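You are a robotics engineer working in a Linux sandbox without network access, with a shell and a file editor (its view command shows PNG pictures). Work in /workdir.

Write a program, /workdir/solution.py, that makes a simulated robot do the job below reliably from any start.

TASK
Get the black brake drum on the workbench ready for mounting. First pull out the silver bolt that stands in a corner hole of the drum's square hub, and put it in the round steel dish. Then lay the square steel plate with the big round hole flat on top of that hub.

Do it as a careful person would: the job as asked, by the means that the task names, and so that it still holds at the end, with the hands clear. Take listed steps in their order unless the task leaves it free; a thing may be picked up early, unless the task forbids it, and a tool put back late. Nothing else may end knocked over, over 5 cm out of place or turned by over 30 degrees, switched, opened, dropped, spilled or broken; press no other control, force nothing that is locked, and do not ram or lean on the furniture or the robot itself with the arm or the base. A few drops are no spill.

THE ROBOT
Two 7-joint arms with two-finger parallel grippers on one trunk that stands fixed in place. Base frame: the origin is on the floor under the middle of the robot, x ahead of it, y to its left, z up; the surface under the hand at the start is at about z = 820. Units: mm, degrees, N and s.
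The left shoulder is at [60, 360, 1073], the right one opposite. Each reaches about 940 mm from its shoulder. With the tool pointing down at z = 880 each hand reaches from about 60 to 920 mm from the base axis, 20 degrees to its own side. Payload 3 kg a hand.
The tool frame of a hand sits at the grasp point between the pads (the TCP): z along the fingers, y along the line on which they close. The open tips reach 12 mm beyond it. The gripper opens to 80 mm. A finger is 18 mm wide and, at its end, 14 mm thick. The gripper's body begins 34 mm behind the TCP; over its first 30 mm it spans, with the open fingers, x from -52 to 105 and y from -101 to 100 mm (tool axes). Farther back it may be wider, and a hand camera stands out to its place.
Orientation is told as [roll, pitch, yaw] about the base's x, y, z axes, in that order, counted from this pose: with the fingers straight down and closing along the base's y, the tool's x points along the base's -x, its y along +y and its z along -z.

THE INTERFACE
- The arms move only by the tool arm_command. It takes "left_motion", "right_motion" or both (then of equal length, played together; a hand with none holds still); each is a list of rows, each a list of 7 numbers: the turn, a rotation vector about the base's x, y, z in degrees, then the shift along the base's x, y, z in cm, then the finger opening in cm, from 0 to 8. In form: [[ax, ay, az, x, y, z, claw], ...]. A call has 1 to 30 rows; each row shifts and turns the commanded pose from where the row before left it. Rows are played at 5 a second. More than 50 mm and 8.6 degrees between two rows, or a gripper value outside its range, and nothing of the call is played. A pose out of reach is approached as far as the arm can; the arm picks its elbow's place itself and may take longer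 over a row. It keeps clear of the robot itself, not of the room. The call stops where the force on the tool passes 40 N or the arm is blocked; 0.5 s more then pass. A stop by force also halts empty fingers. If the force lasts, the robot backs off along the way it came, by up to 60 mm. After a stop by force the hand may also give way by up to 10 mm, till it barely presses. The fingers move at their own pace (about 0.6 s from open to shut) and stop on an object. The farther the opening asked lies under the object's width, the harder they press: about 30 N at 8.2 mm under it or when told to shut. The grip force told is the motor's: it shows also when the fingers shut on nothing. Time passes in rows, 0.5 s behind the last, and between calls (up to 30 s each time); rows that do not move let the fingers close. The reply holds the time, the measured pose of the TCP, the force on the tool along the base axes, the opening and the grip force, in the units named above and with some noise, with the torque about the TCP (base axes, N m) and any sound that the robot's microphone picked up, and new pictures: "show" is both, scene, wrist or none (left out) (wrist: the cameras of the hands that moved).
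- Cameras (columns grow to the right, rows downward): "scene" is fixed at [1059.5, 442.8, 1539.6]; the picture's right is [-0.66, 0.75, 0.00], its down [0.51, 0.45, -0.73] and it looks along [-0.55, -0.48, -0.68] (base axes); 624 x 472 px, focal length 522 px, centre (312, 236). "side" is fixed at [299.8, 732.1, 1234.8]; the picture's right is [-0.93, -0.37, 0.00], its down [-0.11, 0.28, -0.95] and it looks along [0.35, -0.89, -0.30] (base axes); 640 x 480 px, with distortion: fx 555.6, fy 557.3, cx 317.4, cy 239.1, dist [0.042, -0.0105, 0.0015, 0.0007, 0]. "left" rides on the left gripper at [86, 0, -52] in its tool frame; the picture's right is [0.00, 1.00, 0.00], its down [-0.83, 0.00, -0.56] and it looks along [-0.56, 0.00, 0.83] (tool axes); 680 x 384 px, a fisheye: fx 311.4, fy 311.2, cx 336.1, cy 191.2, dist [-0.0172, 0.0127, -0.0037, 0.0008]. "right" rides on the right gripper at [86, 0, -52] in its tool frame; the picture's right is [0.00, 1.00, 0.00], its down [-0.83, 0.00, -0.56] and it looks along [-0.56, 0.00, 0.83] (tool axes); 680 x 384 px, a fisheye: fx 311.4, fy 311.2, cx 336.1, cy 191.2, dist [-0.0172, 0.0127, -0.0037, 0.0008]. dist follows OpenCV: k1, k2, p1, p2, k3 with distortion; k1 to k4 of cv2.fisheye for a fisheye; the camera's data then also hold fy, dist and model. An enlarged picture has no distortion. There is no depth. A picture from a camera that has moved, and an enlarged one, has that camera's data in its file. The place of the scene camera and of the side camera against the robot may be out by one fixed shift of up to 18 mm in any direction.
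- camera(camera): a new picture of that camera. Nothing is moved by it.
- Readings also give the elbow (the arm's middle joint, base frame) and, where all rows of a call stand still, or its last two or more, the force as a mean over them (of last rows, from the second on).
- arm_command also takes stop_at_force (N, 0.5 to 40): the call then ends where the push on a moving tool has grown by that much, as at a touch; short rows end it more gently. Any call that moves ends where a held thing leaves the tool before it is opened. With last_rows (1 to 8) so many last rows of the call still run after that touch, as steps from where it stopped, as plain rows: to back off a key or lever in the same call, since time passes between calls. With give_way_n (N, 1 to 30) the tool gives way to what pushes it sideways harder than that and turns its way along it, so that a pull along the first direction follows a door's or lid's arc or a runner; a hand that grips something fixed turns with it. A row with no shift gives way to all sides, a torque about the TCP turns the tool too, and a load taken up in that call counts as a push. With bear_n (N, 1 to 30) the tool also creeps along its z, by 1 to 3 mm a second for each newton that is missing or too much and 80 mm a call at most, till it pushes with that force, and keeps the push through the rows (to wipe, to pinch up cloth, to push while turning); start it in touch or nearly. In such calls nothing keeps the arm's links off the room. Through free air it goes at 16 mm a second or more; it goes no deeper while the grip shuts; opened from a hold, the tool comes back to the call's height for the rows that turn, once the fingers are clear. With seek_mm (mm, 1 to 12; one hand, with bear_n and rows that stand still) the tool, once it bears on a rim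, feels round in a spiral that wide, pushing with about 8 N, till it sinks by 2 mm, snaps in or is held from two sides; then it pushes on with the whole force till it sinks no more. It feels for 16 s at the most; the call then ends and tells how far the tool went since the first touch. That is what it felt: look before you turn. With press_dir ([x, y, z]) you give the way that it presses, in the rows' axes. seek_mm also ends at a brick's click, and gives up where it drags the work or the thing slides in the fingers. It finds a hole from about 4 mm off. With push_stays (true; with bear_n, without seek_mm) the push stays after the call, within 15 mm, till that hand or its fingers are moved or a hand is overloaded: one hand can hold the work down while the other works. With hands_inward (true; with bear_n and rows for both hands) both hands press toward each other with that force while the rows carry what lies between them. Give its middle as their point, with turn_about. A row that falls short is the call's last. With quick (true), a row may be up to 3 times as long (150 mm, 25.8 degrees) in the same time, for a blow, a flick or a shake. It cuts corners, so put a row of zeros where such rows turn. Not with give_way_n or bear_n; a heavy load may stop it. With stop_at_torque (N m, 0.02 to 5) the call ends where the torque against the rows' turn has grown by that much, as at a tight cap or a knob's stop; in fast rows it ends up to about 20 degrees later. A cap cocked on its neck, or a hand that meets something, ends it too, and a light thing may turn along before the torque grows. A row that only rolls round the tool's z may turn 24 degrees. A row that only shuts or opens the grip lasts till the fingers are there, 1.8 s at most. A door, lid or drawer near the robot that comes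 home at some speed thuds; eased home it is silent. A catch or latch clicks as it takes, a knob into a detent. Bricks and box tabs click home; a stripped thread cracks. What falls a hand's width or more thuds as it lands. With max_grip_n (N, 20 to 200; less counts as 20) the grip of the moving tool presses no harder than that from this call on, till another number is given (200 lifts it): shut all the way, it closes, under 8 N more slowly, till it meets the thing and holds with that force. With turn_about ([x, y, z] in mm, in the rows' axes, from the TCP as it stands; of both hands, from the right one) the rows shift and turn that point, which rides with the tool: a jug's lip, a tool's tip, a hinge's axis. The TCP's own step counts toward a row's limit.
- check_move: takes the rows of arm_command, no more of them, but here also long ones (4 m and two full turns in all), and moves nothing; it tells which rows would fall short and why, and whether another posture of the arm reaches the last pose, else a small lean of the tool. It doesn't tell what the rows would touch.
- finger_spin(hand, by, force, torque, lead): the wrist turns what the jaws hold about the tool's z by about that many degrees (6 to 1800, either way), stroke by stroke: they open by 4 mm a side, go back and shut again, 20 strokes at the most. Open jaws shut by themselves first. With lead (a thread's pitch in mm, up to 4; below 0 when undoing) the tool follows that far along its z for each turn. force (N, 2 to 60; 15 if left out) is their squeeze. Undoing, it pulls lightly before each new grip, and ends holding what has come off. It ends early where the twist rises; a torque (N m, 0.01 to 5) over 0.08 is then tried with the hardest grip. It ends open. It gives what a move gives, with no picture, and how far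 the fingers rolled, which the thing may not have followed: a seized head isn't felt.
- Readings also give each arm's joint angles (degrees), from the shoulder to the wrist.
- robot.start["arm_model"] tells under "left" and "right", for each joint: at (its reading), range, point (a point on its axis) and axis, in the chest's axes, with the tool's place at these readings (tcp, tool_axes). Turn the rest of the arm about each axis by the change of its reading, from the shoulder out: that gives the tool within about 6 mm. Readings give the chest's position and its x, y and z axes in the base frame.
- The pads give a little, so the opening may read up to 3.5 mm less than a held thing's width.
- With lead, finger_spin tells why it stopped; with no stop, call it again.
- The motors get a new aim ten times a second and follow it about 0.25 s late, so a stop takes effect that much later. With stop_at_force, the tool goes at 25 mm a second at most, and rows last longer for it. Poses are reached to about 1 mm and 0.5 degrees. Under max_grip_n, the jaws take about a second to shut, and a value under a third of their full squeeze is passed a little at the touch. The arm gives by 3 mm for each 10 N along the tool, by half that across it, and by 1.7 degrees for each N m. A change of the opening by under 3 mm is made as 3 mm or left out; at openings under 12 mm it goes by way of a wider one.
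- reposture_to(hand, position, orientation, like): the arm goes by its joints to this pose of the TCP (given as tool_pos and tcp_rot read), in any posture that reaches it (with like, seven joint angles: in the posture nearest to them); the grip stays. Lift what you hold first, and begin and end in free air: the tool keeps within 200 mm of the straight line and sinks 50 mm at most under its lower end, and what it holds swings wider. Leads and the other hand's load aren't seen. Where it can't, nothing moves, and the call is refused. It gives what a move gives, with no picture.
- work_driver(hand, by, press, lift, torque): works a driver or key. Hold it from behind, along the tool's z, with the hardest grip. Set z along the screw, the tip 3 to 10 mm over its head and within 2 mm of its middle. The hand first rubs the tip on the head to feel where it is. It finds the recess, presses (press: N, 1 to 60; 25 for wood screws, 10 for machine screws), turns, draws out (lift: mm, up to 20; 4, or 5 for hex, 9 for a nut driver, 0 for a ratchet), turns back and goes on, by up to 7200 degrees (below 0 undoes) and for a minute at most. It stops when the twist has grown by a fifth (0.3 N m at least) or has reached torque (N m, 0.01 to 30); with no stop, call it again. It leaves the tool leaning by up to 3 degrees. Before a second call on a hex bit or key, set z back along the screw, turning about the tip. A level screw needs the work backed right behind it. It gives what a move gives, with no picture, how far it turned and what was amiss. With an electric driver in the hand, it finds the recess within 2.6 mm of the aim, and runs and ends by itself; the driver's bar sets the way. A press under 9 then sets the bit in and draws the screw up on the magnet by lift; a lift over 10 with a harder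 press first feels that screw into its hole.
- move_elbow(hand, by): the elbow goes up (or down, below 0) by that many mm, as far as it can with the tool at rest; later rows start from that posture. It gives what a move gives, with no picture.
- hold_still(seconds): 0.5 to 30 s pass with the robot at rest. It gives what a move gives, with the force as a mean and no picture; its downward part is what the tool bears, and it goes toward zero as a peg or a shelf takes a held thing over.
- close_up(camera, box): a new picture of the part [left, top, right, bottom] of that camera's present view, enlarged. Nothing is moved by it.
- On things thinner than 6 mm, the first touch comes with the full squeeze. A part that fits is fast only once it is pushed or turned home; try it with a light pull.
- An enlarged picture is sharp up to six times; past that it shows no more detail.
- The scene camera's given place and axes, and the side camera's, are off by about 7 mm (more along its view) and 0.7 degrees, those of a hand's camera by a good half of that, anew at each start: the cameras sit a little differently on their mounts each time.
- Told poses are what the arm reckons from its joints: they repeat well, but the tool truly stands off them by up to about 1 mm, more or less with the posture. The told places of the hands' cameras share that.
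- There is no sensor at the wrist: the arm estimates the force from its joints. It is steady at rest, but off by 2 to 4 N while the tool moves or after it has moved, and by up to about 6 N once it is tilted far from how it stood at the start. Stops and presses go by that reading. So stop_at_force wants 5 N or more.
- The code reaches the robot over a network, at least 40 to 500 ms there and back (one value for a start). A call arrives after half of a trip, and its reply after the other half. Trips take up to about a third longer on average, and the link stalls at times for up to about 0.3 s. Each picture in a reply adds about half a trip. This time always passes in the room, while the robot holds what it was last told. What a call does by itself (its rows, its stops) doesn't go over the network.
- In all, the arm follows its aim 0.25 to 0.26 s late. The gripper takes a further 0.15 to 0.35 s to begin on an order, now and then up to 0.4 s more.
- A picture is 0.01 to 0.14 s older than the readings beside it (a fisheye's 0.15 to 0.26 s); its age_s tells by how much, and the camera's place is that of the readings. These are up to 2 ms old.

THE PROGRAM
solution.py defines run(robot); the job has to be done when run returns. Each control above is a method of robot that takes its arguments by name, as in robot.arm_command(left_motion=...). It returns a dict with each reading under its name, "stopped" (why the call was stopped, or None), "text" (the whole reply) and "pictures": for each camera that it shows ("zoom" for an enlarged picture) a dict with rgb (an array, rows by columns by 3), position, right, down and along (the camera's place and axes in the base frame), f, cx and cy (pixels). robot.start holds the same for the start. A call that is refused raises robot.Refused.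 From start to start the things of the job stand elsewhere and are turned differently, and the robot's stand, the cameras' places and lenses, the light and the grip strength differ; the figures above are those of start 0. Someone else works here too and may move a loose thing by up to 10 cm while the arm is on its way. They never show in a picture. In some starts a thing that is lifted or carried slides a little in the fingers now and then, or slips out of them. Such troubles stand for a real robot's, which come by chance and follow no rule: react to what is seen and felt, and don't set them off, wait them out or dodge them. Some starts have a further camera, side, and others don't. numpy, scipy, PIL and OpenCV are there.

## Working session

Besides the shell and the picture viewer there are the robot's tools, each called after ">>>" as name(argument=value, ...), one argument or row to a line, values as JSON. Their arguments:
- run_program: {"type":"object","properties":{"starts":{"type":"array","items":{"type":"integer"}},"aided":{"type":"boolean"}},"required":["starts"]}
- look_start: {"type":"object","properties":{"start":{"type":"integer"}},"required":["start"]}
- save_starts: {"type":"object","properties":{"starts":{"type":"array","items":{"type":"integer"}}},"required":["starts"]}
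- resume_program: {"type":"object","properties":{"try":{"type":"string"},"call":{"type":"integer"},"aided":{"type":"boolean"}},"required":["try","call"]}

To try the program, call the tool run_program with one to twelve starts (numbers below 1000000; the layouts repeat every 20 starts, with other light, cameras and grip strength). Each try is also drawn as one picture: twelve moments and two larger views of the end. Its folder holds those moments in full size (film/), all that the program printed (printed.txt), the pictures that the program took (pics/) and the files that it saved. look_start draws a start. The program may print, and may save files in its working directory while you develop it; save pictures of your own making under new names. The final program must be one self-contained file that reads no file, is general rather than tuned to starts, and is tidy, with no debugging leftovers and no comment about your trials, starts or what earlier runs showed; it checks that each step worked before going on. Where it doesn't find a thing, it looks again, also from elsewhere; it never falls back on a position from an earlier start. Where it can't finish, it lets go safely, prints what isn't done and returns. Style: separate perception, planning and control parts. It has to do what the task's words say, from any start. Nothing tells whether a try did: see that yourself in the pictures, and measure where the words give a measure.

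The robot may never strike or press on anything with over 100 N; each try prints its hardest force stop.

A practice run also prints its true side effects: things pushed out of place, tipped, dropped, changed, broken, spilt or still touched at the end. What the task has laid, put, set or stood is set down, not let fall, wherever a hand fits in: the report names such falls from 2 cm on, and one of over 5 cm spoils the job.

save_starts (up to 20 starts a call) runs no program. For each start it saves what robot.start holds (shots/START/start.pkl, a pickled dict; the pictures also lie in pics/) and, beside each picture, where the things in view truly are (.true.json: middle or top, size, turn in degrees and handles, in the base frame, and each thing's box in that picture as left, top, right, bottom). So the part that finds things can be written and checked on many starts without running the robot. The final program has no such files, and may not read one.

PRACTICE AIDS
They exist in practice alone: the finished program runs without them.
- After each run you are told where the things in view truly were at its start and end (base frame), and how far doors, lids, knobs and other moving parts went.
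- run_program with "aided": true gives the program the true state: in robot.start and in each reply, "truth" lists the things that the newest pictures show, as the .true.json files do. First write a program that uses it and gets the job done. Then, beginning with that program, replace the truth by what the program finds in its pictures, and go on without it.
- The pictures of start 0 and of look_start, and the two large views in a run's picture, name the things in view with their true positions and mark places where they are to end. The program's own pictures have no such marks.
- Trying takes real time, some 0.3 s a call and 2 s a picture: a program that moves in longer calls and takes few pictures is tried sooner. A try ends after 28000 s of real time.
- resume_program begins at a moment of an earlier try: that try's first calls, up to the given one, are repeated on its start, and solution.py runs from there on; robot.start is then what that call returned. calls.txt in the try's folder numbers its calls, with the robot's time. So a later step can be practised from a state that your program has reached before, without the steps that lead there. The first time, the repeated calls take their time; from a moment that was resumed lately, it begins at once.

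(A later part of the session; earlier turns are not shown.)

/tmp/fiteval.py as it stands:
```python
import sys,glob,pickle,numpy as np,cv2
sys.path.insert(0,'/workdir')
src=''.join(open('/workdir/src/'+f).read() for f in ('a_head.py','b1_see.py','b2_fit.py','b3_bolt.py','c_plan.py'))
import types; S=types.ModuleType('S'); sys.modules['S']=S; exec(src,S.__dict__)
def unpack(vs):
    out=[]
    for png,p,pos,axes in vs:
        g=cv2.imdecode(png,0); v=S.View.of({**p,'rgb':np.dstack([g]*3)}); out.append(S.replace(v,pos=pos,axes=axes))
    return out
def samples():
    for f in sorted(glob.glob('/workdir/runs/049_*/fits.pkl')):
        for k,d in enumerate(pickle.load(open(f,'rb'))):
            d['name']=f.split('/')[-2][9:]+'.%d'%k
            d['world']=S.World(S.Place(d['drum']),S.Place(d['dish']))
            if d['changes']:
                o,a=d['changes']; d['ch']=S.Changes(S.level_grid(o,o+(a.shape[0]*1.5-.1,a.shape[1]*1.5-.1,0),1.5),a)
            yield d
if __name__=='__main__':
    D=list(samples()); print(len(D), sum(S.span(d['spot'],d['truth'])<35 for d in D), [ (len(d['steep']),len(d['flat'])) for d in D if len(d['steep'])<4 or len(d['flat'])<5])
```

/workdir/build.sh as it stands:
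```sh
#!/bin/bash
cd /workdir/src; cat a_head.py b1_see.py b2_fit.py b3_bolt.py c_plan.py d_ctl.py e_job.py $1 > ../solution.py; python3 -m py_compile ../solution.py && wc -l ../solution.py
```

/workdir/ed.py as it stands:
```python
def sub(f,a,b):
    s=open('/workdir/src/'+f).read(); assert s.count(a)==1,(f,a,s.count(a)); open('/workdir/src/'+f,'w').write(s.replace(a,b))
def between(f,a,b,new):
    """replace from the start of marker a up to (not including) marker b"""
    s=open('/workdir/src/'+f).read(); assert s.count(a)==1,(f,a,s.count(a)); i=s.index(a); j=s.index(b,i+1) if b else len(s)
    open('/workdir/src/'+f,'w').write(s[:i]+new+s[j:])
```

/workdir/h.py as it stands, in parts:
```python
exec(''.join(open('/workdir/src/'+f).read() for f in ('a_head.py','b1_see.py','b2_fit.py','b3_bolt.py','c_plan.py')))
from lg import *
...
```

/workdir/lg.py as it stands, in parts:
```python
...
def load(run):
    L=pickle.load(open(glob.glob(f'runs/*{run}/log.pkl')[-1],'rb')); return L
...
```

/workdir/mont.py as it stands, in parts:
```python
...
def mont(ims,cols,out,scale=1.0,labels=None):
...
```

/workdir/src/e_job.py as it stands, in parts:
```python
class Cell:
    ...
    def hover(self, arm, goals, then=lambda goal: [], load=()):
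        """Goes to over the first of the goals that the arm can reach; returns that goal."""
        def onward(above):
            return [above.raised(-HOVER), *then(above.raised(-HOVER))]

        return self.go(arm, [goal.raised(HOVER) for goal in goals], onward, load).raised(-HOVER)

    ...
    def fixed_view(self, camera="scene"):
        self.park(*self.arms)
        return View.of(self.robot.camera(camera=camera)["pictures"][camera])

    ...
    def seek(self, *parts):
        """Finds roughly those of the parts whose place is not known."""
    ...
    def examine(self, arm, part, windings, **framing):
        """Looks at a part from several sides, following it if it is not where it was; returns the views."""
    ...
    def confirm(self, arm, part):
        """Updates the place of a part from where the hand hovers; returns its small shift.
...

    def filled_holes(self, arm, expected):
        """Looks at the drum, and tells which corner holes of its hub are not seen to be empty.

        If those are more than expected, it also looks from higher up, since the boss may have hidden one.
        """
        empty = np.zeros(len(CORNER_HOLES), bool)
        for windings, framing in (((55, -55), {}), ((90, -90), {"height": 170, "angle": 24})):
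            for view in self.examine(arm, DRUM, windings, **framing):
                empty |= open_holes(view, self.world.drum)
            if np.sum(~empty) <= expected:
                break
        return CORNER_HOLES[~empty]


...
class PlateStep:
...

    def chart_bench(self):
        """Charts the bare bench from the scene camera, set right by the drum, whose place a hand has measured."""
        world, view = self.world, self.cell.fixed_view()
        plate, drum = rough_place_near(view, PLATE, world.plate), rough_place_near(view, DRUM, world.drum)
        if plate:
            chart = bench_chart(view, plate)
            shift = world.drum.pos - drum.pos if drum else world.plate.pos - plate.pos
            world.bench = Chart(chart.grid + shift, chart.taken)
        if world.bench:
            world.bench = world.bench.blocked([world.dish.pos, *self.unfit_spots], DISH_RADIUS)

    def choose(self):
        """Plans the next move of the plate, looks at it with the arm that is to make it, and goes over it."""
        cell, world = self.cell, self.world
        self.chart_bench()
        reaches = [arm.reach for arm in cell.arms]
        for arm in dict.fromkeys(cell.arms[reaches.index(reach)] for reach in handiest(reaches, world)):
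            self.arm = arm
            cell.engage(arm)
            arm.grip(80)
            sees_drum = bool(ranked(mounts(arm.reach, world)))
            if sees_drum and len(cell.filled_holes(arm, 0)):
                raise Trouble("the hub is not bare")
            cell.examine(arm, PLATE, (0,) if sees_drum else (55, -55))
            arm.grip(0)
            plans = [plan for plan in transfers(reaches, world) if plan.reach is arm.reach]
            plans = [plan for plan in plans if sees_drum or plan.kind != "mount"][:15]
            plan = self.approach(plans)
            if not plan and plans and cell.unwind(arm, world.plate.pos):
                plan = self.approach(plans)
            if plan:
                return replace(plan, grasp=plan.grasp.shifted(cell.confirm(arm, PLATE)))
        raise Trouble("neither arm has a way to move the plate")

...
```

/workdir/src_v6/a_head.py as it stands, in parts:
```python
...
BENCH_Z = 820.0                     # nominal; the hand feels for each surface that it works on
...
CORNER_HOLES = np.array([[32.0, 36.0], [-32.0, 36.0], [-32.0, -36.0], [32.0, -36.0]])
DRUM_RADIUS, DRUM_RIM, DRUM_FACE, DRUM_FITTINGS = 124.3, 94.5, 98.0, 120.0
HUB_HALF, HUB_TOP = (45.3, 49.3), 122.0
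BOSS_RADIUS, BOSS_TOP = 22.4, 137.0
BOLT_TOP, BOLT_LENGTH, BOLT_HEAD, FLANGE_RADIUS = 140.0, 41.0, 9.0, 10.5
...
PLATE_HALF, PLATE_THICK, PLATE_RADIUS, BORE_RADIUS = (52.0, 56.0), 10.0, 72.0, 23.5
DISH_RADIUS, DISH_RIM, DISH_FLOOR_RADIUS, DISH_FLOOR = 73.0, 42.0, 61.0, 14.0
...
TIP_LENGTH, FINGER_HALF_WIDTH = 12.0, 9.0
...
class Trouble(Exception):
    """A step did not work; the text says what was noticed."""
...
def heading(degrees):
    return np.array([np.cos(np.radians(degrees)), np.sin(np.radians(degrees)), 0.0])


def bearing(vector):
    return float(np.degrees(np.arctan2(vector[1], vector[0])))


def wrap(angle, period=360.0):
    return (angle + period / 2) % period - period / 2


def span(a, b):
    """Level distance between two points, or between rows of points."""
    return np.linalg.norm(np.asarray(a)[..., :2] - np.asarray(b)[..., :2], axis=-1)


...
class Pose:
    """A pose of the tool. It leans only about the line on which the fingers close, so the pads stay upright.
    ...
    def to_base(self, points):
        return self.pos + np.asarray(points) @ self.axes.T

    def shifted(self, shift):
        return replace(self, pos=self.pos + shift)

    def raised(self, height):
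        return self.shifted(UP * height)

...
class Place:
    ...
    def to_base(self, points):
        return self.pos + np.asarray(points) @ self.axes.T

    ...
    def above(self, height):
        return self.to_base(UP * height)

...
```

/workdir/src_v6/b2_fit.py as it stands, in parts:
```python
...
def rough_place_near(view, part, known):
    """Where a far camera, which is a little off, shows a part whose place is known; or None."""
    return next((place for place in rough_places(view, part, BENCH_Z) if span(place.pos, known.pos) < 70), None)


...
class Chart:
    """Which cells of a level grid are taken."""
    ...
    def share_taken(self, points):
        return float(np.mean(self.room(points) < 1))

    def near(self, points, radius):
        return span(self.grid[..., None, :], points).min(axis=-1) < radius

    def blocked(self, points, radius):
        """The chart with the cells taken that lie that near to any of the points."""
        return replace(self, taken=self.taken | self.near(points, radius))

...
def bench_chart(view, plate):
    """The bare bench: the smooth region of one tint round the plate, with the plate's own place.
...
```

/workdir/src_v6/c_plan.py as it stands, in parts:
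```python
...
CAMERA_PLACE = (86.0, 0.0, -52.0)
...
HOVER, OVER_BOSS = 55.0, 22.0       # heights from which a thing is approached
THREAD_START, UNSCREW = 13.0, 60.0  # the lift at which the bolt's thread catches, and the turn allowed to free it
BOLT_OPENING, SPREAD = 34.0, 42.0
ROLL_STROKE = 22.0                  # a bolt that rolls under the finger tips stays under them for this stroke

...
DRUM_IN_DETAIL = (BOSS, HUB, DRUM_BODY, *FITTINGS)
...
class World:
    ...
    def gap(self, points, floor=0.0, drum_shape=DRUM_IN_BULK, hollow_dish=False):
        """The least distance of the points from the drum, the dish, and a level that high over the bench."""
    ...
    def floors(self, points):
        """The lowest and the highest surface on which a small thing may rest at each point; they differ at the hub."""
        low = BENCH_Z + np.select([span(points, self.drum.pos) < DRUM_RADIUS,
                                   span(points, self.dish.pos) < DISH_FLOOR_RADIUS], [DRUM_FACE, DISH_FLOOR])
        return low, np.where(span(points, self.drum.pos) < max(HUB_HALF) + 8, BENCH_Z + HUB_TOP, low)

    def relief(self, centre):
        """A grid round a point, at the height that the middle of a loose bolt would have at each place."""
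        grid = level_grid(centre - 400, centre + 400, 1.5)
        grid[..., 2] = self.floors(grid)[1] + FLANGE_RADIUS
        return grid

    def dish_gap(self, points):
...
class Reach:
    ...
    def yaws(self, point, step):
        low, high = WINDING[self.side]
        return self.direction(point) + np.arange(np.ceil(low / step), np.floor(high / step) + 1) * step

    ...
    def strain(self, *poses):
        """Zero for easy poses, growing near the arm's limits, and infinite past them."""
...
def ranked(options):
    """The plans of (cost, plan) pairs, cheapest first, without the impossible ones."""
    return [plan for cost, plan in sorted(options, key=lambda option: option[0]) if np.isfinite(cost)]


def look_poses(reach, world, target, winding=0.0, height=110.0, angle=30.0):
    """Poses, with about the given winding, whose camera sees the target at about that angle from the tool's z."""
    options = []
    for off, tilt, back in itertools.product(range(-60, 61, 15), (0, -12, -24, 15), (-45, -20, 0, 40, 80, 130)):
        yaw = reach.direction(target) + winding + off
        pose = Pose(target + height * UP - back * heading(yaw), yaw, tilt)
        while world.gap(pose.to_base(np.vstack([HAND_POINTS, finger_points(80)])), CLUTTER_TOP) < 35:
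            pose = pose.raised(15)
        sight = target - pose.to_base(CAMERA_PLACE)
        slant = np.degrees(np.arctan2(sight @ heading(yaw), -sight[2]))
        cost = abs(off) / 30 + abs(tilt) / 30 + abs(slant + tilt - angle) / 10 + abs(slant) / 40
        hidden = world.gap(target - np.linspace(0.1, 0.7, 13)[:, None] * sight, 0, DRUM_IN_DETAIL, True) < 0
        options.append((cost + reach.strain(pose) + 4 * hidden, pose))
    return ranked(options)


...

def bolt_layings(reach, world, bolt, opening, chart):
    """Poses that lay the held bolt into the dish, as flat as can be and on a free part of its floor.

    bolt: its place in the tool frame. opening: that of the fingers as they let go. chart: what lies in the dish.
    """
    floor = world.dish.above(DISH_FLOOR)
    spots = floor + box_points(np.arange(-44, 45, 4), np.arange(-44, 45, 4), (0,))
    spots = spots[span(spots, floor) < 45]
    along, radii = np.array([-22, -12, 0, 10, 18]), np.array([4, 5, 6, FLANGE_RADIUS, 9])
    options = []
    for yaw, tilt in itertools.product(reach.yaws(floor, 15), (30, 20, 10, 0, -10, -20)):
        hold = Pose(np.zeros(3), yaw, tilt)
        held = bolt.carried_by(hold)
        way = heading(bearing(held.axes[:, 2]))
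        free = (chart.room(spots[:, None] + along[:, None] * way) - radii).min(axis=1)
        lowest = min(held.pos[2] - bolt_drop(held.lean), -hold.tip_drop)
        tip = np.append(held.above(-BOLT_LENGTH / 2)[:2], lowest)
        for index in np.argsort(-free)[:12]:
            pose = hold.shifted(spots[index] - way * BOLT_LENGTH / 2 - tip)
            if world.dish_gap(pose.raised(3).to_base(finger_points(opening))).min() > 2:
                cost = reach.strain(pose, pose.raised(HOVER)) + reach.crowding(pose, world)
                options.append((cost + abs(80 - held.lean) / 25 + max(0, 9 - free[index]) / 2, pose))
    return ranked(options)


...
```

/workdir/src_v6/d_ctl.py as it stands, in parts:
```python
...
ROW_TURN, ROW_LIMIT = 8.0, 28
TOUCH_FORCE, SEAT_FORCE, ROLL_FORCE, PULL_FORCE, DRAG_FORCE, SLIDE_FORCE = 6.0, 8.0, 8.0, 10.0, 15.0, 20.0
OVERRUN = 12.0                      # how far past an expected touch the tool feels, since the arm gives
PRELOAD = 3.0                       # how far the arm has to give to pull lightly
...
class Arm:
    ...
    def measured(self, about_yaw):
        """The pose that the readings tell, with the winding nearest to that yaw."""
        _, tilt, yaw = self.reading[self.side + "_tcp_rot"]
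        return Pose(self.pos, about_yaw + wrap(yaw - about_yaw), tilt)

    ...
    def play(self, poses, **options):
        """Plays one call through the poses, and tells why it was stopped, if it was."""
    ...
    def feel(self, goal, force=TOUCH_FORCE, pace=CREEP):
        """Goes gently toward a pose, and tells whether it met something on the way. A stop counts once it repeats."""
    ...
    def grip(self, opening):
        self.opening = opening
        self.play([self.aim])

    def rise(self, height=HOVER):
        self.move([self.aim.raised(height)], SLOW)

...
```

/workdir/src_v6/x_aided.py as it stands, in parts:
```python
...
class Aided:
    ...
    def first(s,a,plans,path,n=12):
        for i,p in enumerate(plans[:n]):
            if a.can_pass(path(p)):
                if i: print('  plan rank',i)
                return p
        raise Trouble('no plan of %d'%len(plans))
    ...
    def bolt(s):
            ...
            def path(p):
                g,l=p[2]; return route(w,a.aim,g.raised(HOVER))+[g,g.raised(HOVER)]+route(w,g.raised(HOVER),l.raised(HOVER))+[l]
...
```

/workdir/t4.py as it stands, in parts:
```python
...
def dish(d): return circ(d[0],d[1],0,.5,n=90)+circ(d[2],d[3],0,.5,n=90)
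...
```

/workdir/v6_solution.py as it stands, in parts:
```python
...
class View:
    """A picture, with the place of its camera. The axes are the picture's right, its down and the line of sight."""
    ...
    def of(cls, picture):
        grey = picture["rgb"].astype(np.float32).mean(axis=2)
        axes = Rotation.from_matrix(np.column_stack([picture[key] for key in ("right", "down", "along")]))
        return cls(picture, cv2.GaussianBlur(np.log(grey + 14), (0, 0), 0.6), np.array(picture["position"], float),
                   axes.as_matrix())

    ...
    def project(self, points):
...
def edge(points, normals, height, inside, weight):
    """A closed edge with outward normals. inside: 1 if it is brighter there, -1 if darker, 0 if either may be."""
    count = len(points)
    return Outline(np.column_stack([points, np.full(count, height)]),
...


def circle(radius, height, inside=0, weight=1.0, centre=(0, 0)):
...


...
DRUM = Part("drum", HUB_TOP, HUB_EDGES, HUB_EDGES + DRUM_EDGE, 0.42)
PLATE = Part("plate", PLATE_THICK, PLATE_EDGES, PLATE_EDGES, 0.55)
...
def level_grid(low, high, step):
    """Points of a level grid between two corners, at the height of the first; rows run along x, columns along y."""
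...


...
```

>>> run_program(
  starts=[127,128,129,131,132,133,134,135,136,137,138,139],
)

```text
start 127: the program ran to its end; ended at 201 s after 118 calls; force stops 0; side effects: none; picture: runs/054_start127/film.png
truly, at the start (base frame, mm): silver flange bolt middle [773.0, -121.0, 939.0], turned 134.0 degrees; steel parts dish middle [406.0, -182.0, 841.0], turned 83.0 degrees; steel setting plate middle [632.0, 107.0, 825.0], turned 38.0 degrees; right brake drum middle [770.0, -170.0, 888.0], turned 135.0 degrees; nut middle [420.0, -211.0, 838.0], turned 88.0 degrees; nut middle [435.0, -168.0, 838.0], turned 118.0 degrees; nut middle [394.0, -180.0, 838.0], turned 148.0 degrees; washer middle [373.0, -204.0, 835.0], turned 78.0 degrees; washer middle [387.0, -148.0, 835.0], turned 78.0 degrees
truly, at the end (base frame, mm): silver flange bolt middle [438.0, -149.0, 842.0], turned 35.0 degrees; steel parts dish middle [406.0, -181.0, 841.0], turned 83.0 degrees; steel setting plate middle [771.0, -171.0, 947.0], turned -51.0 degrees; right brake drum middle [770.0, -170.0, 888.0], turned 135.0 degrees

start 128: the program ran to its end; ended at 454 s after 202 calls; force stops 1, the hardest at 40 N; side effects: none; picture: runs/054_start128/film.png
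truly, at the start (base frame, mm): silver flange bolt middle [794.0, -101.0, 939.0], turned -46.0 degrees; steel parts dish middle [482.0, -92.0, 841.0], turned 175.0 degrees; steel setting plate middle [928.0, 474.0, 825.0], turned -143.0 degrees; right brake drum middle [798.0, -52.0, 888.0], turned -45.0 degrees; washer middle [505.0, -124.0, 835.0], turned 170.0 degrees; nut middle [480.0, -104.0, 838.0], turned -120.0 degrees; nut middle [510.0, -76.0, 838.0], turned -180.0 degrees; washer middle [448.0, -112.0, 835.0], turned 170.0 degrees; nut middle [467.0, -64.0, 838.0], turned -150.0 degrees; crumpled paper ball middle [706.0, -426.0, 846.0], turned -135.0 degrees
truly, at the end (base frame, mm): silver flange bolt middle [466.0, -82.0, 842.0], turned -96.0 degrees; steel parts dish middle [482.0, -92.0, 841.0], turned 175.0 degrees; steel setting plate middle [798.0, -52.0, 947.0], turned -41.0 degrees; right brake drum middle [798.0, -52.0, 888.0], turned -45.0 degrees
Trouble: the plate could not be brought within reach of the hub.

start 129: the program ran to its end; ended at 226 s after 144 calls; force stops 0; side effects: none; picture: runs/054_start129/film.png
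truly, at the start (base frame, mm): silver flange bolt middle [662.0, -101.0, 939.0], turned -152.0 degrees; steel parts dish middle [357.0, -103.0, 841.0], turned -92.0 degrees; steel setting plate middle [336.0, 136.0, 825.0], turned 94.0 degrees; right brake drum middle [708.0, -118.0, 888.0], turned -152.0 degrees; sponge middle [560.0, 180.0, 836.0]; yellow flange bolt middle [612.0, 315.0, 840.0], turned 21.0 degrees; yellow flange bolt middle [600.0, 350.0, 840.0], turned -16.0 degrees; yellow flange bolt middle [612.0, 385.0, 840.0], turned -53.0 degrees; yellow flange bolt middle [600.0, 420.0, 840.0], turned -90.0 degrees
truly, at the end (base frame, mm): silver flange bolt middle [313.0, -113.0, 842.0], turned -47.0 degrees; steel parts dish middle [357.0, -103.0, 841.0], turned -91.0 degrees; steel setting plate middle [709.0, -118.0, 947.0], turned 33.0 degrees; right brake drum middle [708.0, -118.0, 888.0], turned -152.0 degrees
Trouble: the fingers did not get into the plate's hole.

start 131: the program ran to its end; ended at 246 s after 136 calls; force stops 0; side effects: none; picture: runs/054_start131/film.png
truly, at the start (base frame, mm): silver flange bolt middle [551.0, 269.0, 939.0], turned -87.0 degrees; steel parts dish middle [317.0, 64.0, 841.0], turned 7.0 degrees; steel setting plate middle [295.0, 550.0, 825.0], turned -44.0 degrees; right brake drum middle [586.0, 304.0, 888.0], turned -87.0 degrees; washer middle [346.0, 91.0, 835.0], turned 2.0 degrees; nut middle [338.0, 40.0, 838.0], turned 42.0 degrees; nut middle [317.0, 76.0, 838.0], turned 72.0 degrees; nut middle [293.0, 43.0, 838.0], turned 12.0 degrees; washer middle [288.0, 91.0, 835.0], turned 2.0 degrees
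truly, at the end (base frame, mm): silver flange bolt middle [337.0, 60.0, 842.0], turned 93.0 degrees; steel parts dish middle [317.0, 64.0, 841.0], turned 7.0 degrees; steel setting plate middle [586.0, 304.0, 947.0], turned -87.0 degrees; right brake drum middle [586.0, 303.0, 888.0], turned -86.0 degrees
Trouble: the plate is not seen in its place.

start 132: the program ran to its end; ended at 347 s after 206 calls; force stops 0; side effects: none; picture: runs/054_start132/film.png
truly, at the start (base frame, mm): silver flange bolt middle [697.0, -85.0, 939.0], turned -166.0 degrees; steel parts dish middle [451.0, -344.0, 841.0], turned 99.0 degrees; steel setting plate middle [559.0, 365.0, 825.0], turned 43.0 degrees; right brake drum middle [738.0, -113.0, 888.0], turned -166.0 degrees; nut middle [475.0, -322.0, 838.0], turned 134.0 degrees; nut middle [439.0, -345.0, 838.0], turned 164.0 degrees; washer middle [423.0, -316.0, 835.0], turned 94.0 degrees; nut middle [473.0, -368.0, 838.0], turned 104.0 degrees; sponge middle [710.0, 230.0, 836.0]; washer middle [425.0, -374.0, 835.0], turned 94.0 degrees; yellow flange bolt middle [762.0, 365.0, 840.0], turned 21.0 degrees; yellow flange bolt middle [750.0, 400.0, 840.0], turned -16.0 degrees
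truly, at the end (base frame, mm): silver flange bolt middle [445.0, -302.0, 842.0], turned -138.0 degrees; steel parts dish middle [451.0, -344.0, 841.0], turned 99.0 degrees; steel setting plate middle [737.0, -114.0, 947.0], turned 11.0 degrees; right brake drum middle [738.0, -113.0, 888.0], turned -166.0 degrees; washer middle [425.0, -374.0, 835.0], turned 94.0 degrees; nut middle [439.0, -345.0, 838.0], turned 164.0 degrees; nut middle [473.0, -368.0, 838.0], turned 104.0 degrees; washer middle [421.0, -317.0, 835.0], turned 95.0 degrees; nut middle [475.0, -322.0, 838.0], turned 134.0 degrees
Trouble: the fingers did not get into the plate's hole.
Trouble: the plate is not seen in the hand.

start 133: the program ran to its end; ended at 1563 s after 913 calls; force stops 2, the hardest at 40 N; side effects: drum right bolt1 was dropped, not set down; silver flange bolt was let fall 12 cm into its place; picture: runs/054_start133/film.png
truly, at the start (base frame, mm): silver flange bolt middle [555.0, 7.0, 939.0], turned -123.0 degrees; steel parts dish middle [567.0, -311.0, 841.0], turned 35.0 degrees; steel setting plate middle [758.0, 256.0, 825.0], turned 90.0 degrees; right brake drum middle [604.0, 14.0, 888.0], turned -123.0 degrees; nut middle [561.0, -301.0, 838.0], turned 100.0 degrees; washer middle [529.0, -301.0, 835.0], turned 30.0 degrees; washer middle [580.0, -274.0, 835.0], turned 30.0 degrees; nut middle [555.0, -341.0, 838.0], turned 40.0 degrees; nut middle [597.0, -323.0, 838.0], turned 70.0 degrees
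truly, at the end (base frame, mm): silver flange bolt middle [535.0, -84.0, 828.0], turned 177.0 degrees; steel parts dish middle [567.0, -311.0, 841.0], turned 35.0 degrees; steel setting plate middle [758.0, 256.0, 825.0], turned 90.0 degrees; right brake drum middle [604.0, 14.0, 888.0], turned -122.0 degrees
Trouble: the right arm was stopped (stopped in row 4 (right hand): the held thing left the tool; the commanded pose is now the measured one).
Trouble: the right arm was stopped (stopped in row 12 (right hand): the held thing left the tool; the commanded pose is now the measured one).
Trouble: the fingers missed the bolt.
Trouble: the dropped bolt is nowhere to be seen.
Trouble: the dropped bolt is nowhere to be seen.
Trouble: the dropped bolt is nowhere to be seen.
Trouble: the fingers missed the bolt.
Trouble: the dropped bolt is nowhere to be seen.
Trouble: the fingers missed the bolt.
Trouble: the right arm fell short by 28 mm.
Trouble: the right arm fell short by 49 mm.
Not done: the bolt is not in the dish.
Not done: the plate does not lie flat on the hub.

start 134: the program ran to its end; ended at 393 s after 175 calls; force stops 0; side effects: none; picture: runs/054_start134/film.png
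truly, at the start (base frame, mm): silver flange bolt middle [655.0, -207.0, 939.0], turned -43.0 degrees; steel parts dish middle [414.0, 1.0, 841.0], turned 123.0 degrees; steel setting plate middle [868.0, 416.0, 825.0], turned 122.0 degrees; right brake drum middle [656.0, -158.0, 888.0], turned -43.0 degrees; nut middle [443.0, -12.0, 838.0], turned 128.0 degrees; washer middle [402.0, -37.0, 835.0], turned 118.0 degrees; nut middle [403.0, -5.0, 838.0], turned -172.0 degrees; nut middle [426.0, 30.0, 838.0], turned 158.0 degrees; washer middle [377.0, 15.0, 835.0], turned 118.0 degrees; crumpled paper ball middle [671.0, -461.0, 846.0], turned -135.0 degrees
truly, at the end (base frame, mm): silver flange bolt middle [412.0, 43.0, 842.0], turned 114.0 degrees; steel parts dish middle [414.0, 1.0, 841.0], turned 123.0 degrees; steel setting plate middle [656.0, -158.0, 947.0], turned 137.0 degrees; right brake drum middle [655.0, -158.0, 888.0], turned -43.0 degrees
Trouble: the fingers did not get into the plate's hole.

start 135: the program ran to its end; ended at 343 s after 191 calls; force stops 1, the hardest at 40 N; side effects: none; picture: runs/054_start135/film.png
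truly, at the start (base frame, mm): silver flange bolt middle [741.0, -143.0, 939.0], turned -131.0 degrees; steel parts dish middle [401.0, -35.0, 841.0], turned 2.0 degrees; steel setting plate middle [918.0, 337.0, 825.0], turned -152.0 degrees; right brake drum middle [791.0, -143.0, 888.0], turned -131.0 degrees; crumpled paper ball middle [671.0, -461.0, 846.0], turned -135.0 degrees; nut middle [420.0, -61.0, 838.0], turned 37.0 degrees; nut middle [375.0, -53.0, 838.0], turned 7.0 degrees
truly, at the end (base frame, mm): silver flange bolt middle [427.0, -40.0, 842.0], turned -85.0 degrees; steel parts dish middle [401.0, -35.0, 841.0], turned 2.0 degrees; steel setting plate middle [789.0, -143.0, 947.0], turned -127.0 degrees; right brake drum middle [790.0, -143.0, 888.0], turned -131.0 degrees
Trouble: the plate is not seen in its place.

start 136: the program ran to its end; ended at 199 s after 119 calls; force stops 0; side effects: none; picture: runs/054_start136/film.png
truly, at the start (base frame, mm): silver flange bolt middle [651.0, -98.0, 939.0], turned -124.0 degrees; steel parts dish middle [591.0, -362.0, 841.0], turned -111.0 degrees; steel setting plate middle [818.0, 323.0, 825.0], turned -132.0 degrees; right brake drum middle [699.0, -91.0, 888.0], turned -124.0 degrees; nut middle [560.0, -369.0, 838.0], turned -76.0 degrees; nut middle [584.0, -331.0, 838.0], turned -106.0 degrees; nut middle [602.0, -367.0, 838.0], turned -46.0 degrees; washer middle [601.0, -400.0, 835.0], turned -116.0 degrees; washer middle [629.0, -349.0, 835.0], turned -116.0 degrees; crumpled paper ball middle [706.0, -497.0, 846.0], turned -135.0 degrees
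truly, at the end (base frame, mm): silver flange bolt middle [544.0, -352.0, 842.0], turned -39.0 degrees; steel parts dish middle [591.0, -362.0, 841.0], turned -111.0 degrees; steel setting plate middle [698.0, -92.0, 947.0], turned 56.0 degrees; right brake drum middle [699.0, -91.0, 888.0], turned -124.0 degrees

start 137: the program ran to its end; ended at 227 s after 143 calls; force stops 1, the hardest at 40 N; side effects: none; picture: runs/054_start137/film.png
truly, at the start (base frame, mm): silver flange bolt middle [526.0, 434.0, 939.0], turned 99.0 degrees; steel parts dish middle [444.0, 72.0, 841.0], turned -44.0 degrees; steel setting plate middle [333.0, 736.0, 825.0], turned -166.0 degrees; right brake drum middle [495.0, 396.0, 888.0], turned 99.0 degrees; nut middle [453.0, 80.0, 838.0], turned 21.0 degrees; nut middle [438.0, 41.0, 838.0], turned -9.0 degrees; washer middle [483.0, 66.0, 835.0], turned -49.0 degrees; nut middle [413.0, 78.0, 838.0], turned -39.0 degrees; washer middle [447.0, 111.0, 835.0], turned -49.0 degrees; sponge middle [560.0, 630.0, 836.0]
truly, at the end (base frame, mm): silver flange bolt middle [484.0, 89.0, 842.0], turned -96.0 degrees; steel parts dish middle [444.0, 72.0, 841.0], turned -44.0 degrees; steel setting plate middle [496.0, 396.0, 947.0], turned 101.0 degrees; right brake drum middle [495.0, 396.0, 888.0], turned 99.0 degrees
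Trouble: the fingers did not get into the plate's hole.

start 138: the program ran to its end; ended at 252 s after 141 calls; force stops 1, the hardest at 40 N; side effects: none; picture: runs/054_start138/film.png
truly, at the start (base frame, mm): silver flange bolt middle [810.0, -191.0, 939.0], turned 163.0 degrees; steel parts dish middle [489.0, 60.0, 841.0], turned 29.0 degrees; steel setting plate middle [835.0, 247.0, 825.0], turned 113.0 degrees; right brake drum middle [830.0, -236.0, 888.0], turned 163.0 degrees; washer middle [506.0, 96.0, 835.0], turned 24.0 degrees; nut middle [484.0, 71.0, 838.0], turned 94.0 degrees; washer middle [452.0, 75.0, 835.0], turned 24.0 degrees; nut middle [517.0, 45.0, 838.0], turned 64.0 degrees; nut middle [474.0, 32.0, 838.0], turned 34.0 degrees
truly, at the end (base frame, mm): silver flange bolt middle [509.0, 67.0, 842.0], turned -94.0 degrees; steel parts dish middle [489.0, 60.0, 841.0], turned 29.0 degrees; steel setting plate middle [830.0, -236.0, 947.0], turned 157.0 degrees; right brake drum middle [830.0, -236.0, 888.0], turned 163.0 degrees

start 139: the program ran to its end; ended at 256 s after 145 calls; force stops 1, the hardest at 40 N; side effects: none; picture: runs/054_start139/film.png
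truly, at the start (base frame, mm): silver flange bolt middle [672.0, -53.0, 939.0], turned -135.0 degrees; steel parts dish middle [429.0, -114.0, 841.0], turned 108.0 degrees; steel setting plate middle [929.0, 341.0, 825.0], turned -153.0 degrees; right brake drum middle [721.0, -56.0, 888.0], turned -135.0 degrees; nut middle [454.0, -134.0, 838.0], turned 113.0 degrees; nut middle [449.0, -89.0, 838.0], turned 143.0 degrees; nut middle [418.0, -116.0, 838.0], turned 173.0 degrees; washer middle [408.0, -147.0, 835.0], turned 103.0 degrees
truly, at the end (base frame, mm): silver flange bolt middle [437.0, -69.0, 842.0], turned 87.0 degrees; steel parts dish middle [429.0, -113.0, 841.0], turned 108.0 degrees; steel setting plate middle [721.0, -56.0, 947.0], turned -136.0 degrees; right brake drum middle [721.0, -56.0, 888.0], turned -135.0 degrees
```

View /workdir/runs/054_start133/film.png

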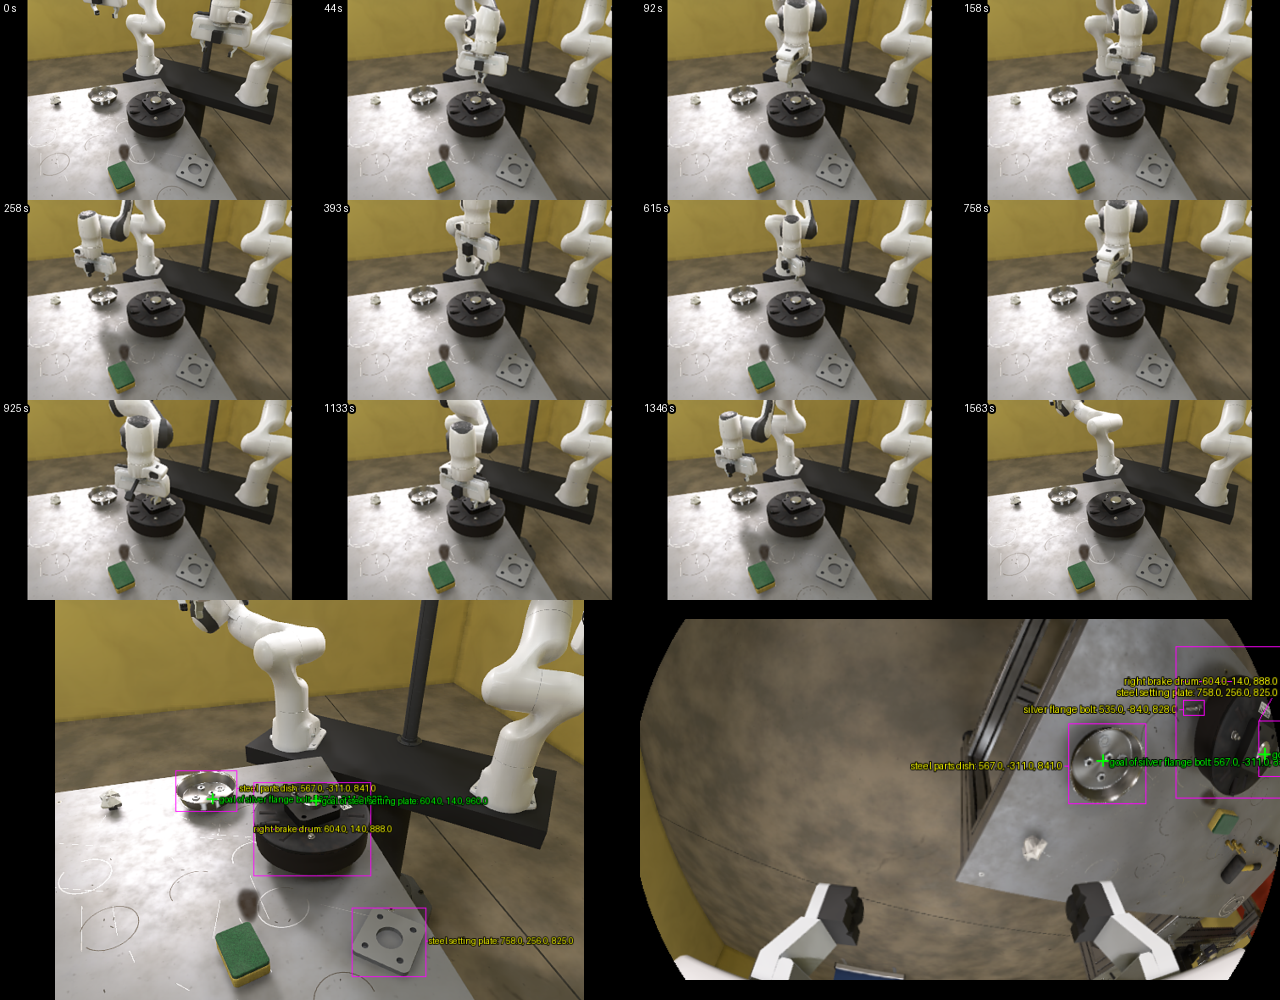

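```bash
cd /workdir && cp solution.py v7_solution.py && rm -rf src_v7 && cp -r src src_v7; ls runs/054_start133/pics | grep png | awk 'NR<=90' | tr '\n' ' '; sed -n 40,175p runs/054_start133/calls.txt | awk '{printf "%s:%s:%s ", $1,$2,substr($4,1,3)}'; cat mont.py
```

```text
000_left.png 000_right.png 000_scene.png 000_side.png 006_scene.png 008_scene.png 012_right.png 016_right.png 019_right.png 023_right.png 026_right.png 030_right.png 035_right.png 040_right.png 063_right.png 066_right.png 071_right.png 074_right.png 078_right.png 081_right.png 085_right.png 088_scene.png 091_right.png 095_right.png 098_right.png 102_right.png 105_right.png 109_right.png 112_right.png 116_right.png 119_right.png 123_right.png 126_right.png 130_right.png 133_right.png 136_right.png 140_right.png 143_right.png 147_right.png 150_right.png 173_right.png 176_right.png 179_right.png 182_right.png 186_right.png 189_right.png 193_right.png 196_scene.png 199_right.png 202_right.png 205_right.png 209_right.png 212_right.png 215_right.png 218_right.png 221_right.png 225_right.png 243_right.png 246_right.png 250_right.png 253_right.png 256_right.png 259_right.png 263_right.png 266_scene.png 269_right.png 272_right.png 275_right.png 278_right.png 283_right.png 286_right.png 289_right.png 292_right.png 297_right.png 300_right.png 303_right.png 306_right.png 311_right.png 314_right.png 317_right.png 320_right.png 323_right.png 327_right.png 330_right.png 333_right.png 336_right.png 339_right.png 342_right.png 345_right.png 349_right.png 40:68.7:arm 41:72.8:arm 42:76.1:arm 43:77.5:arm 44:78.4:arm 45:79.7:arm 46:81.8:arm 47:83.5:arm 48:83.9:che 49:87.2:arm 50:87.4:cam 51:87.9:che 52:92.0:arm 53:92.3:cam 54:92.9:che 55:97.8:arm 56:98.0:cam 57:98.5:che 58:100.6:arm 59:100.8:cam 60:101.2:che 61:107.3:arm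 62:107.5:cam 63:107.8:che 64:110.3:arm 65:110.5:cam 66:110.9:che 67:115.8:arm 68:116.0:cam 69:116.3:che 70:121.0:arm 71:121.2:cam 72:122.1:che 73:127.0:arm 74:127.2:cam 75:127.6:che 76:131.3:arm 77:131.5:cam 78:131.9:che 79:135.7:arm 80:135.9:cam 81:136.3:che 82:140.0:arm 83:140.2:cam 84:143.1:che 85:145.4:arm 86:145.6:cam 87:146.0:che 88:149.7:arm 89:149.9:cam 90:150.4:che 91:154.1:arm 92:154.3:cam 93:154.7:che 94:158.4:arm 95:158.6:cam 96:159.1:che 97:162.2:arm 98:162.4:cam 99:166.9:che 100:168.6:arm 101:168.8:cam 102:169.2:che 103:172.9:arm 104:173.2:cam 105:173.6:che 106:177.3:arm 107:177.5:cam 108:177.9:che 109:181.6:arm 110:181.8:cam 111:183.9:che 112:186.2:arm 113:186.5:cam 114:186.9:che 115:190.6:arm 116:190.8:cam 117:191.2:che 118:195.0:arm 119:195.2:cam 120:195.6:che 121:199.3:arm 122:199.5:cam 123:199.9:che 124:203.1:arm 125:203.3:cam 126:220.5:che 127:220.7:che 128:225.4:arm 129:230.1:arm 130:232.1:arm 131:238.6:arm 132:239.7:arm 133:240.8:arm 134:242.7:arm 135:244.6:arm 136:244.9:che 137:247.8:arm 138:248.7:arm 139:250.0:arm 140:252.2:arm 141:253.9:arm 142:254.2:che 143:258.5:arm 144:258.7:cam 145:259.2:che 146:263.1:arm 147:263.4:cam 148:264.0:che 149:268.9:arm 150:269.1:cam 151:269.6:che 152:271.7:arm 153:271.9:cam 154:272.3:che 155:278.4:arm 156:278.6:cam 157:278.9:che 158:281.4:arm 159:281.6:cam 160:282.0:che 161:286.9:arm 162:287.1:cam 163:287.4:che 164:292.1:arm 165:292.4:cam 166:293.4:che 167:297.5:arm 168:297.7:cam 169:298.3:che 170:302.0:arm 171:302.2:cam 172:302.9:che 173:306.6:arm 174:306.8:cam 175:307.4:che import cv2,numpy as np,sys
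def mont(ims,cols,out,scale=1.0,labels=None):
    h=max(i.shape[0] for i in ims);w=max(i.shape[1] for i in ims)
    rows=(len(ims)+cols-1)//cols
    M=np.zeros((rows*h,cols*w,3),np.uint8)
    for k,i in enumerate(ims):
        if i.ndim==2: i=cv2.cvtColor(i,cv2.COLOR_GRAY2BGR)
        i=i.copy()
        if labels: cv2.putText(i,str(labels[k]),(4,16),0,0.55,(0,255,255),2)
        M[k//cols*h:k//cols*h+i.shape[0],k%cols*w:k%cols*w+i.shape[1]]=i
    if scale!=1: M=cv2.resize(M,None,fx=scale,fy=scale,interpolation=cv2.INTER_AREA if scale<1 else cv2.INTER_CUBIC)
    cv2.imwrite(out,M)
if __name__=='__main__':
    mont([cv2.imread(f) for f in sys.argv[4:]],int(sys.argv[2]),sys.argv[1],float(sys.argv[3]),[f.split('/')[-1][:-4] for f in sys.argv[4:]])
```

```bash
cd /workdir && ls runs/054_start133/pics/*side*; python3 - <<'E'
import json,cv2,numpy as np,sys,glob
sys.path.insert(0,'/tmp')
from fiteval import S
ims=[]
for f,drum in (('runs/054_start133/pics/000_side',(604,14)),('start0/pics/000_side',(792,14))):
    p=json.load(open(f+'.json')); im=cv2.imread(f+'.png'); p['rgb']=im[...,::-1]
    v=S.View.of(p); c=np.array([*drum,820.])
    im=np.uint8(255*(im/255.)**0.5); K=3
    big=cv2.resize(im,None,fx=K,fy=K,interpolation=cv2.INTER_CUBIC)
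    for r,h,col in ((124.3,94.5,(0,255,0)),(124.3,30,(0,255,255)),(93,0,(255,0,255))):
        for q in v.project(c+S.circle(r,h).points[::3]): cv2.circle(big,tuple(np.int32(q*K+1)),1,col,-1)
    q=np.int32(v.project(c+(0,0,50))*K); ims.append(big[max(q[1]-230,0):q[1]+230,max(q[0]-320,0):q[0]+320])
from mont import mont
mont(ims,2,'v/foot.png')
E
```

```text
runs/054_start133/pics/000_side.json
runs/054_start133/pics/000_side.png
```

View /workdir/v/foot.png

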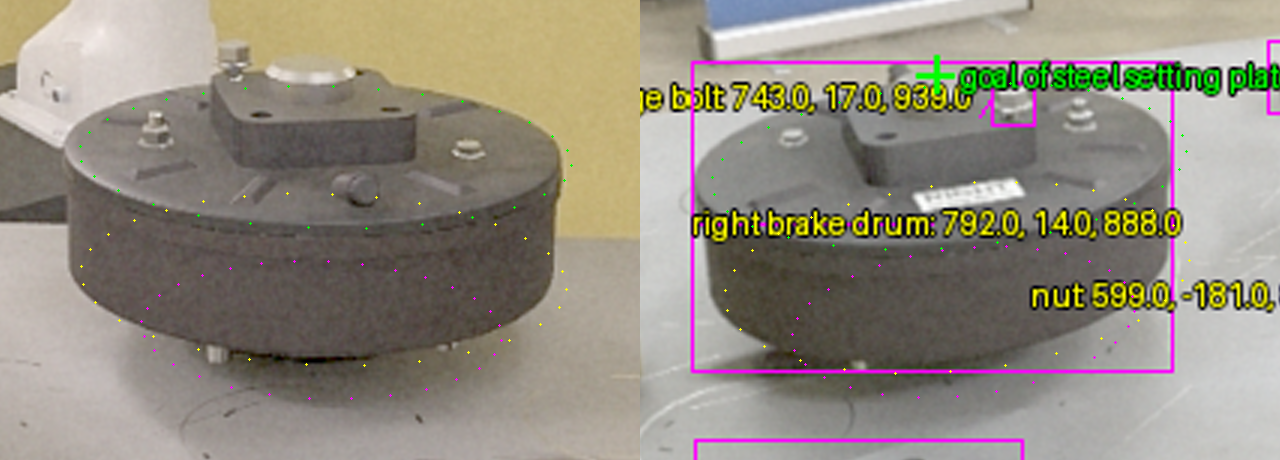

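```bash
cd /workdir && python3 - <<'E'
from ed import *
sub('a_head.py','DRUM_RADIUS, DRUM_RIM, DRUM_FACE, DRUM_FITTINGS = 124.3, 94.5, 98.0, 120.0',
    'DRUM_RADIUS, DRUM_UNDERSIDE, DRUM_RIM, DRUM_FACE, DRUM_FITTINGS = 124.3, 32.0, 94.5, 98.0, 120.0')
# perception
sub('b2_fit.py','''    def near(self, points, radius):''','''    def inset(self, point):
        """How far a point lies within the outer bounds of the free cells."""
        bounds = cv2.convexHull(np.float32(self.grid[~self.taken][:, :2]))
        return cv2.pointPolygonTest(bounds, (float(point[0]), float(point[1])), True)

    def near(self, points, radius):''')
# planning
sub('c_plan.py','''BOLT_OPENING, SPREAD = 34.0, 42.0
''','''BOLT_OPENING, BOSS_OPENING, SPREAD = 34.0, 62.0, 42.0
DRUM_BERTH = 185.0                  # from this far off the drum's middle, a hand can take a thing from the bench
''')
sub('c_plan.py','''        low = BENCH_Z + np.select([span(points, self.drum.pos) < DRUM_RADIUS,
                                   span(points, self.dish.pos) < DISH_FLOOR_RADIUS], [DRUM_FACE, DISH_FLOOR])
        return low, np.where(span(points, self.drum.pos) < max(HUB_HALF) + 8, BENCH_Z + HUB_TOP, low)
''','''        radius = np.where(points[..., 2] > BENCH_Z + DRUM_UNDERSIDE, span(points, self.drum.pos), np.inf)
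        low = BENCH_Z + np.select([radius < DRUM_RADIUS, span(points, self.dish.pos) < DISH_FLOOR_RADIUS],
                                  [DRUM_FACE, DISH_FLOOR])
        return low, np.where(radius < max(HUB_HALF) + 8, BENCH_Z + HUB_TOP, low)
''')
sub('c_plan.py','''        grid = level_grid(centre - 400, centre + 400, 1.5)
        grid[..., 2] = self.floors(grid)[1] + FLANGE_RADIUS
        return grid
''','''        grid = level_grid((*(centre[:2] - 400), BENCH_Z + BOSS_TOP), centre + 400, 1.5)
        grid[..., 2] = self.floors(grid)[1] + FLANGE_RADIUS
        return grid

    def spots_under_drum(self, near):
        """Spots all round the foot of the drum, where a bolt is hidden from above; those near a point come first."""
        spots = [self.drum.above(FLANGE_RADIUS) + (DRUM_RADIUS - 12) * heading(way) for way in range(0, 360, 30)]
        return sorted(spots, key=lambda spot: span(spot, near))

    def hides(self, point, pose):
        """Whether the drum or the dish hides a point from the camera of a hand at that pose."""
        sight = point + np.linspace(0.1, 0.7, 25)[:, None] * (pose.to_base(CAMERA_PLACE) - point)
        return self.gap(sight[sight[:, 2] > BENCH_Z + DRUM_UNDERSIDE], 0, DRUM_IN_DETAIL, True) < 0
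''')
sub('c_plan.py','''        hidden = world.gap(target - np.linspace(0.1, 0.7, 13)[:, None] * sight, 0, DRUM_IN_DETAIL, True) < 0
        options.append((cost + reach.strain(pose) + 4 * hidden, pose))
''','''        options.append((cost + reach.strain(pose) + 4 * world.hides(target, pose), pose))
''')
sub('c_plan.py','''def bolt_layings(''','''def drum_shifts(world, bolt):
    """(cost, shift) of the ways to slide the drum off a bolt at its foot: over bare bench, and not toward an edge."""
    here, radius = world.drum.pos, span(world.drum.pos, bolt.pos)
    bench = world.bench.blocked([world.plate.pos], PLATE_RADIUS)
    for off in range(-80, 81, 10):
        ahead, aside, _ = radius * heading(off)
        shift = max(np.sqrt(DRUM_BERTH ** 2 - aside ** 2) - ahead, 25) * heading(bearing(here - bolt.pos) + off)
        spare = bench.inset(here + shift) - min(DRUM_RADIUS, bench.inset(here) - 5)
        if spare > 0 and span(here + shift, world.dish.pos) > DRUM_RADIUS + DISH_RADIUS + 10:
            rim = here + shift + circle(DRUM_RADIUS + 10, 0).points
            yield np.linalg.norm(shift) / 30 + 3 * bench.share_taken(rim[span(rim, here) > DRUM_RADIUS + 20]), shift


def boss_grasps(reach, world, shift):
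    """(cost, pose) of the grasps of the drum's boss, closing about along the shift, with which it can be slid."""
    seat = world.drum.above(HUB_TOP + 2.5)
    for yaw, tilt in itertools.product(reach.yaws(seat, 10), (0, -8, -15)):
        pose = Pose(seat + heading(yaw) * (TIP_LENGTH - 4) * np.sin(np.radians(tilt)), yaw, tilt)
        pose, askew = pose.raised(pose.tip_drop), abs(wrap(yaw + 90 - bearing(shift), 180))
        if askew < 20:
            ends = pose, pose.shifted(shift)
            yield askew / 20 + abs(tilt) / 15 + reach.strain(*ends, *(end.raised(HOVER) for end in ends)), pose


def bolt_layings(''')
# control
sub('d_ctl.py','''TOUCH_FORCE, SEAT_FORCE, ROLL_FORCE, PULL_FORCE, DRAG_FORCE, SLIDE_FORCE = 6.0, 8.0, 8.0, 10.0, 15.0, 20.0
''','''TOUCH_FORCE, SEAT_FORCE, ROLL_FORCE, PULL_FORCE = 6.0, 8.0, 8.0, 10.0
DRAG_FORCE, SLIDE_FORCE, DRUM_FORCE = 15.0, 20.0, 34.0
''')
# job
sub('e_job.py','''    def filled_holes(self, arm, expected):''','''    def chart_bench(self, unfit_spots=()):
        """Charts the bare bench from the scene camera, set right by the drum, whose place a hand has measured."""
        self.seek(PLATE)
        world, view = self.world, self.fixed_view()
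        plate, drum = rough_place_near(view, PLATE, world.plate), rough_place_near(view, DRUM, world.drum)
        if plate:
            chart = bench_chart(view, plate)
            shift = world.drum.pos - drum.pos if drum else world.plate.pos - plate.pos
            world.bench = Chart(chart.grid + shift, chart.taken)
        if world.bench:
            world.bench = world.bench.blocked([world.dish.pos, *unfit_spots], DISH_RADIUS)

    def slide_drum(self, arm, shifts):
        """Takes the drum by its boss, and slides it by the first of the shifts that the arm can make."""
        world = self.world
        shift = next((shift for shift in shifts if ranked(boss_grasps(arm.reach, world, shift))), None)
        if shift is None:
            raise Trouble("there is no way to slide the drum")
        arm.grip(BOSS_OPENING)
        grasp = self.hover(arm, ranked(boss_grasps(arm.reach, world, shift)), lambda grasp: [grasp.shifted(shift)])
        grasp = grasp.shifted(self.confirm(arm, DRUM))
        if arm.feel(grasp):
            raise Trouble("the fingers met something beside the boss")
        arm.grip(0)
        arm.feel(grasp.shifted(shift), DRUM_FORCE)
        world.drum = replace(world.drum, pos=world.drum.pos + (arm.pos - grasp.pos) * (1, 1, 0))
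        arm.play([arm.measured(grasp.yaw)])
        arm.grip(80)
        arm.rise()
        self.examine(arm, DRUM, (55, -55))

    def filled_holes(self, arm, expected):''')
between('e_job.py','''    def chart_bench(self):
        """Charts''','''    def choose(self):''','')
E
grep -n "def between" -A4 ed.py; grep -n "chart_bench" src/e_job.py; sed -n '/^class PlateStep/,/def approach/p' src/e_job.py
```

```text
3:def between(f,a,b,new):
4-    """replace from the start of marker a up to (not including) marker b"""
5-    s=open('/workdir/src/'+f).read(); assert s.count(a)==1,(f,a,s.count(a)); i=s.index(a); j=s.index(b,i+1) if b else len(s)
6-    open('/workdir/src/'+f,'w').write(s[:i]+new+s[j:])
129:    def chart_bench(self, unfit_spots=()):
456:        self.chart_bench()
class PlateStep:
    """Lays the plate on the hub."""
    goal = "the plate does not lie flat on the hub"

    def __init__(self, cell):
        self.cell, self.world = cell, cell.world
        self.arm = None
        self.pick_up = None         # the pose at which the held plate was taken
        self.unfit_spots = []       # where the plate could not be set down
        self.mounted = False

    def attempt(self):
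        for _ in range(4):
            if self.mounted:
                return self.check()
            self.cell.seek(DRUM, DISH, PLATE)
            plan = self.choose()
            {"mount": self.mount, "lift": self.shift, "slide": self.slide, "drag": self.drag}[plan.kind](plan)
        raise Trouble("the plate could not be brought within reach of the hub")

    def choose(self):
        """Plans the next move of the plate, looks at it with the arm that is to make it, and goes over it."""
        cell, world = self.cell, self.world
        self.chart_bench()
        reaches = [arm.reach for arm in cell.arms]
        for arm in dict.fromkeys(cell.arms[reaches.index(reach)] for reach in handiest(reaches, world)):
            self.arm = arm
            cell.engage(arm)
            arm.grip(80)
            sees_drum = bool(ranked(mounts(arm.reach, world)))
            if sees_drum and len(cell.filled_holes(arm, 0)):
                raise Trouble("the hub is not bare")
            cell.examine(arm, PLATE, (0,) if sees_drum else (55, -55))
            arm.grip(0)
            plans = [plan for plan in transfers(reaches, world) if plan.reach is arm.reach]
            plans = [plan for plan in plans if sees_drum or plan.kind != "mount"][:15]
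            plan = self.approach(plans)
            if not plan and plans and cell.unwind(arm, world.plate.pos):
                plan = self.approach(plans)
            if plan:
                return replace(plan, grasp=plan.grasp.shifted(cell.confirm(arm, PLATE)))
        raise Trouble("neither arm has a way to move the plate")

    def approach(self, plans):
```

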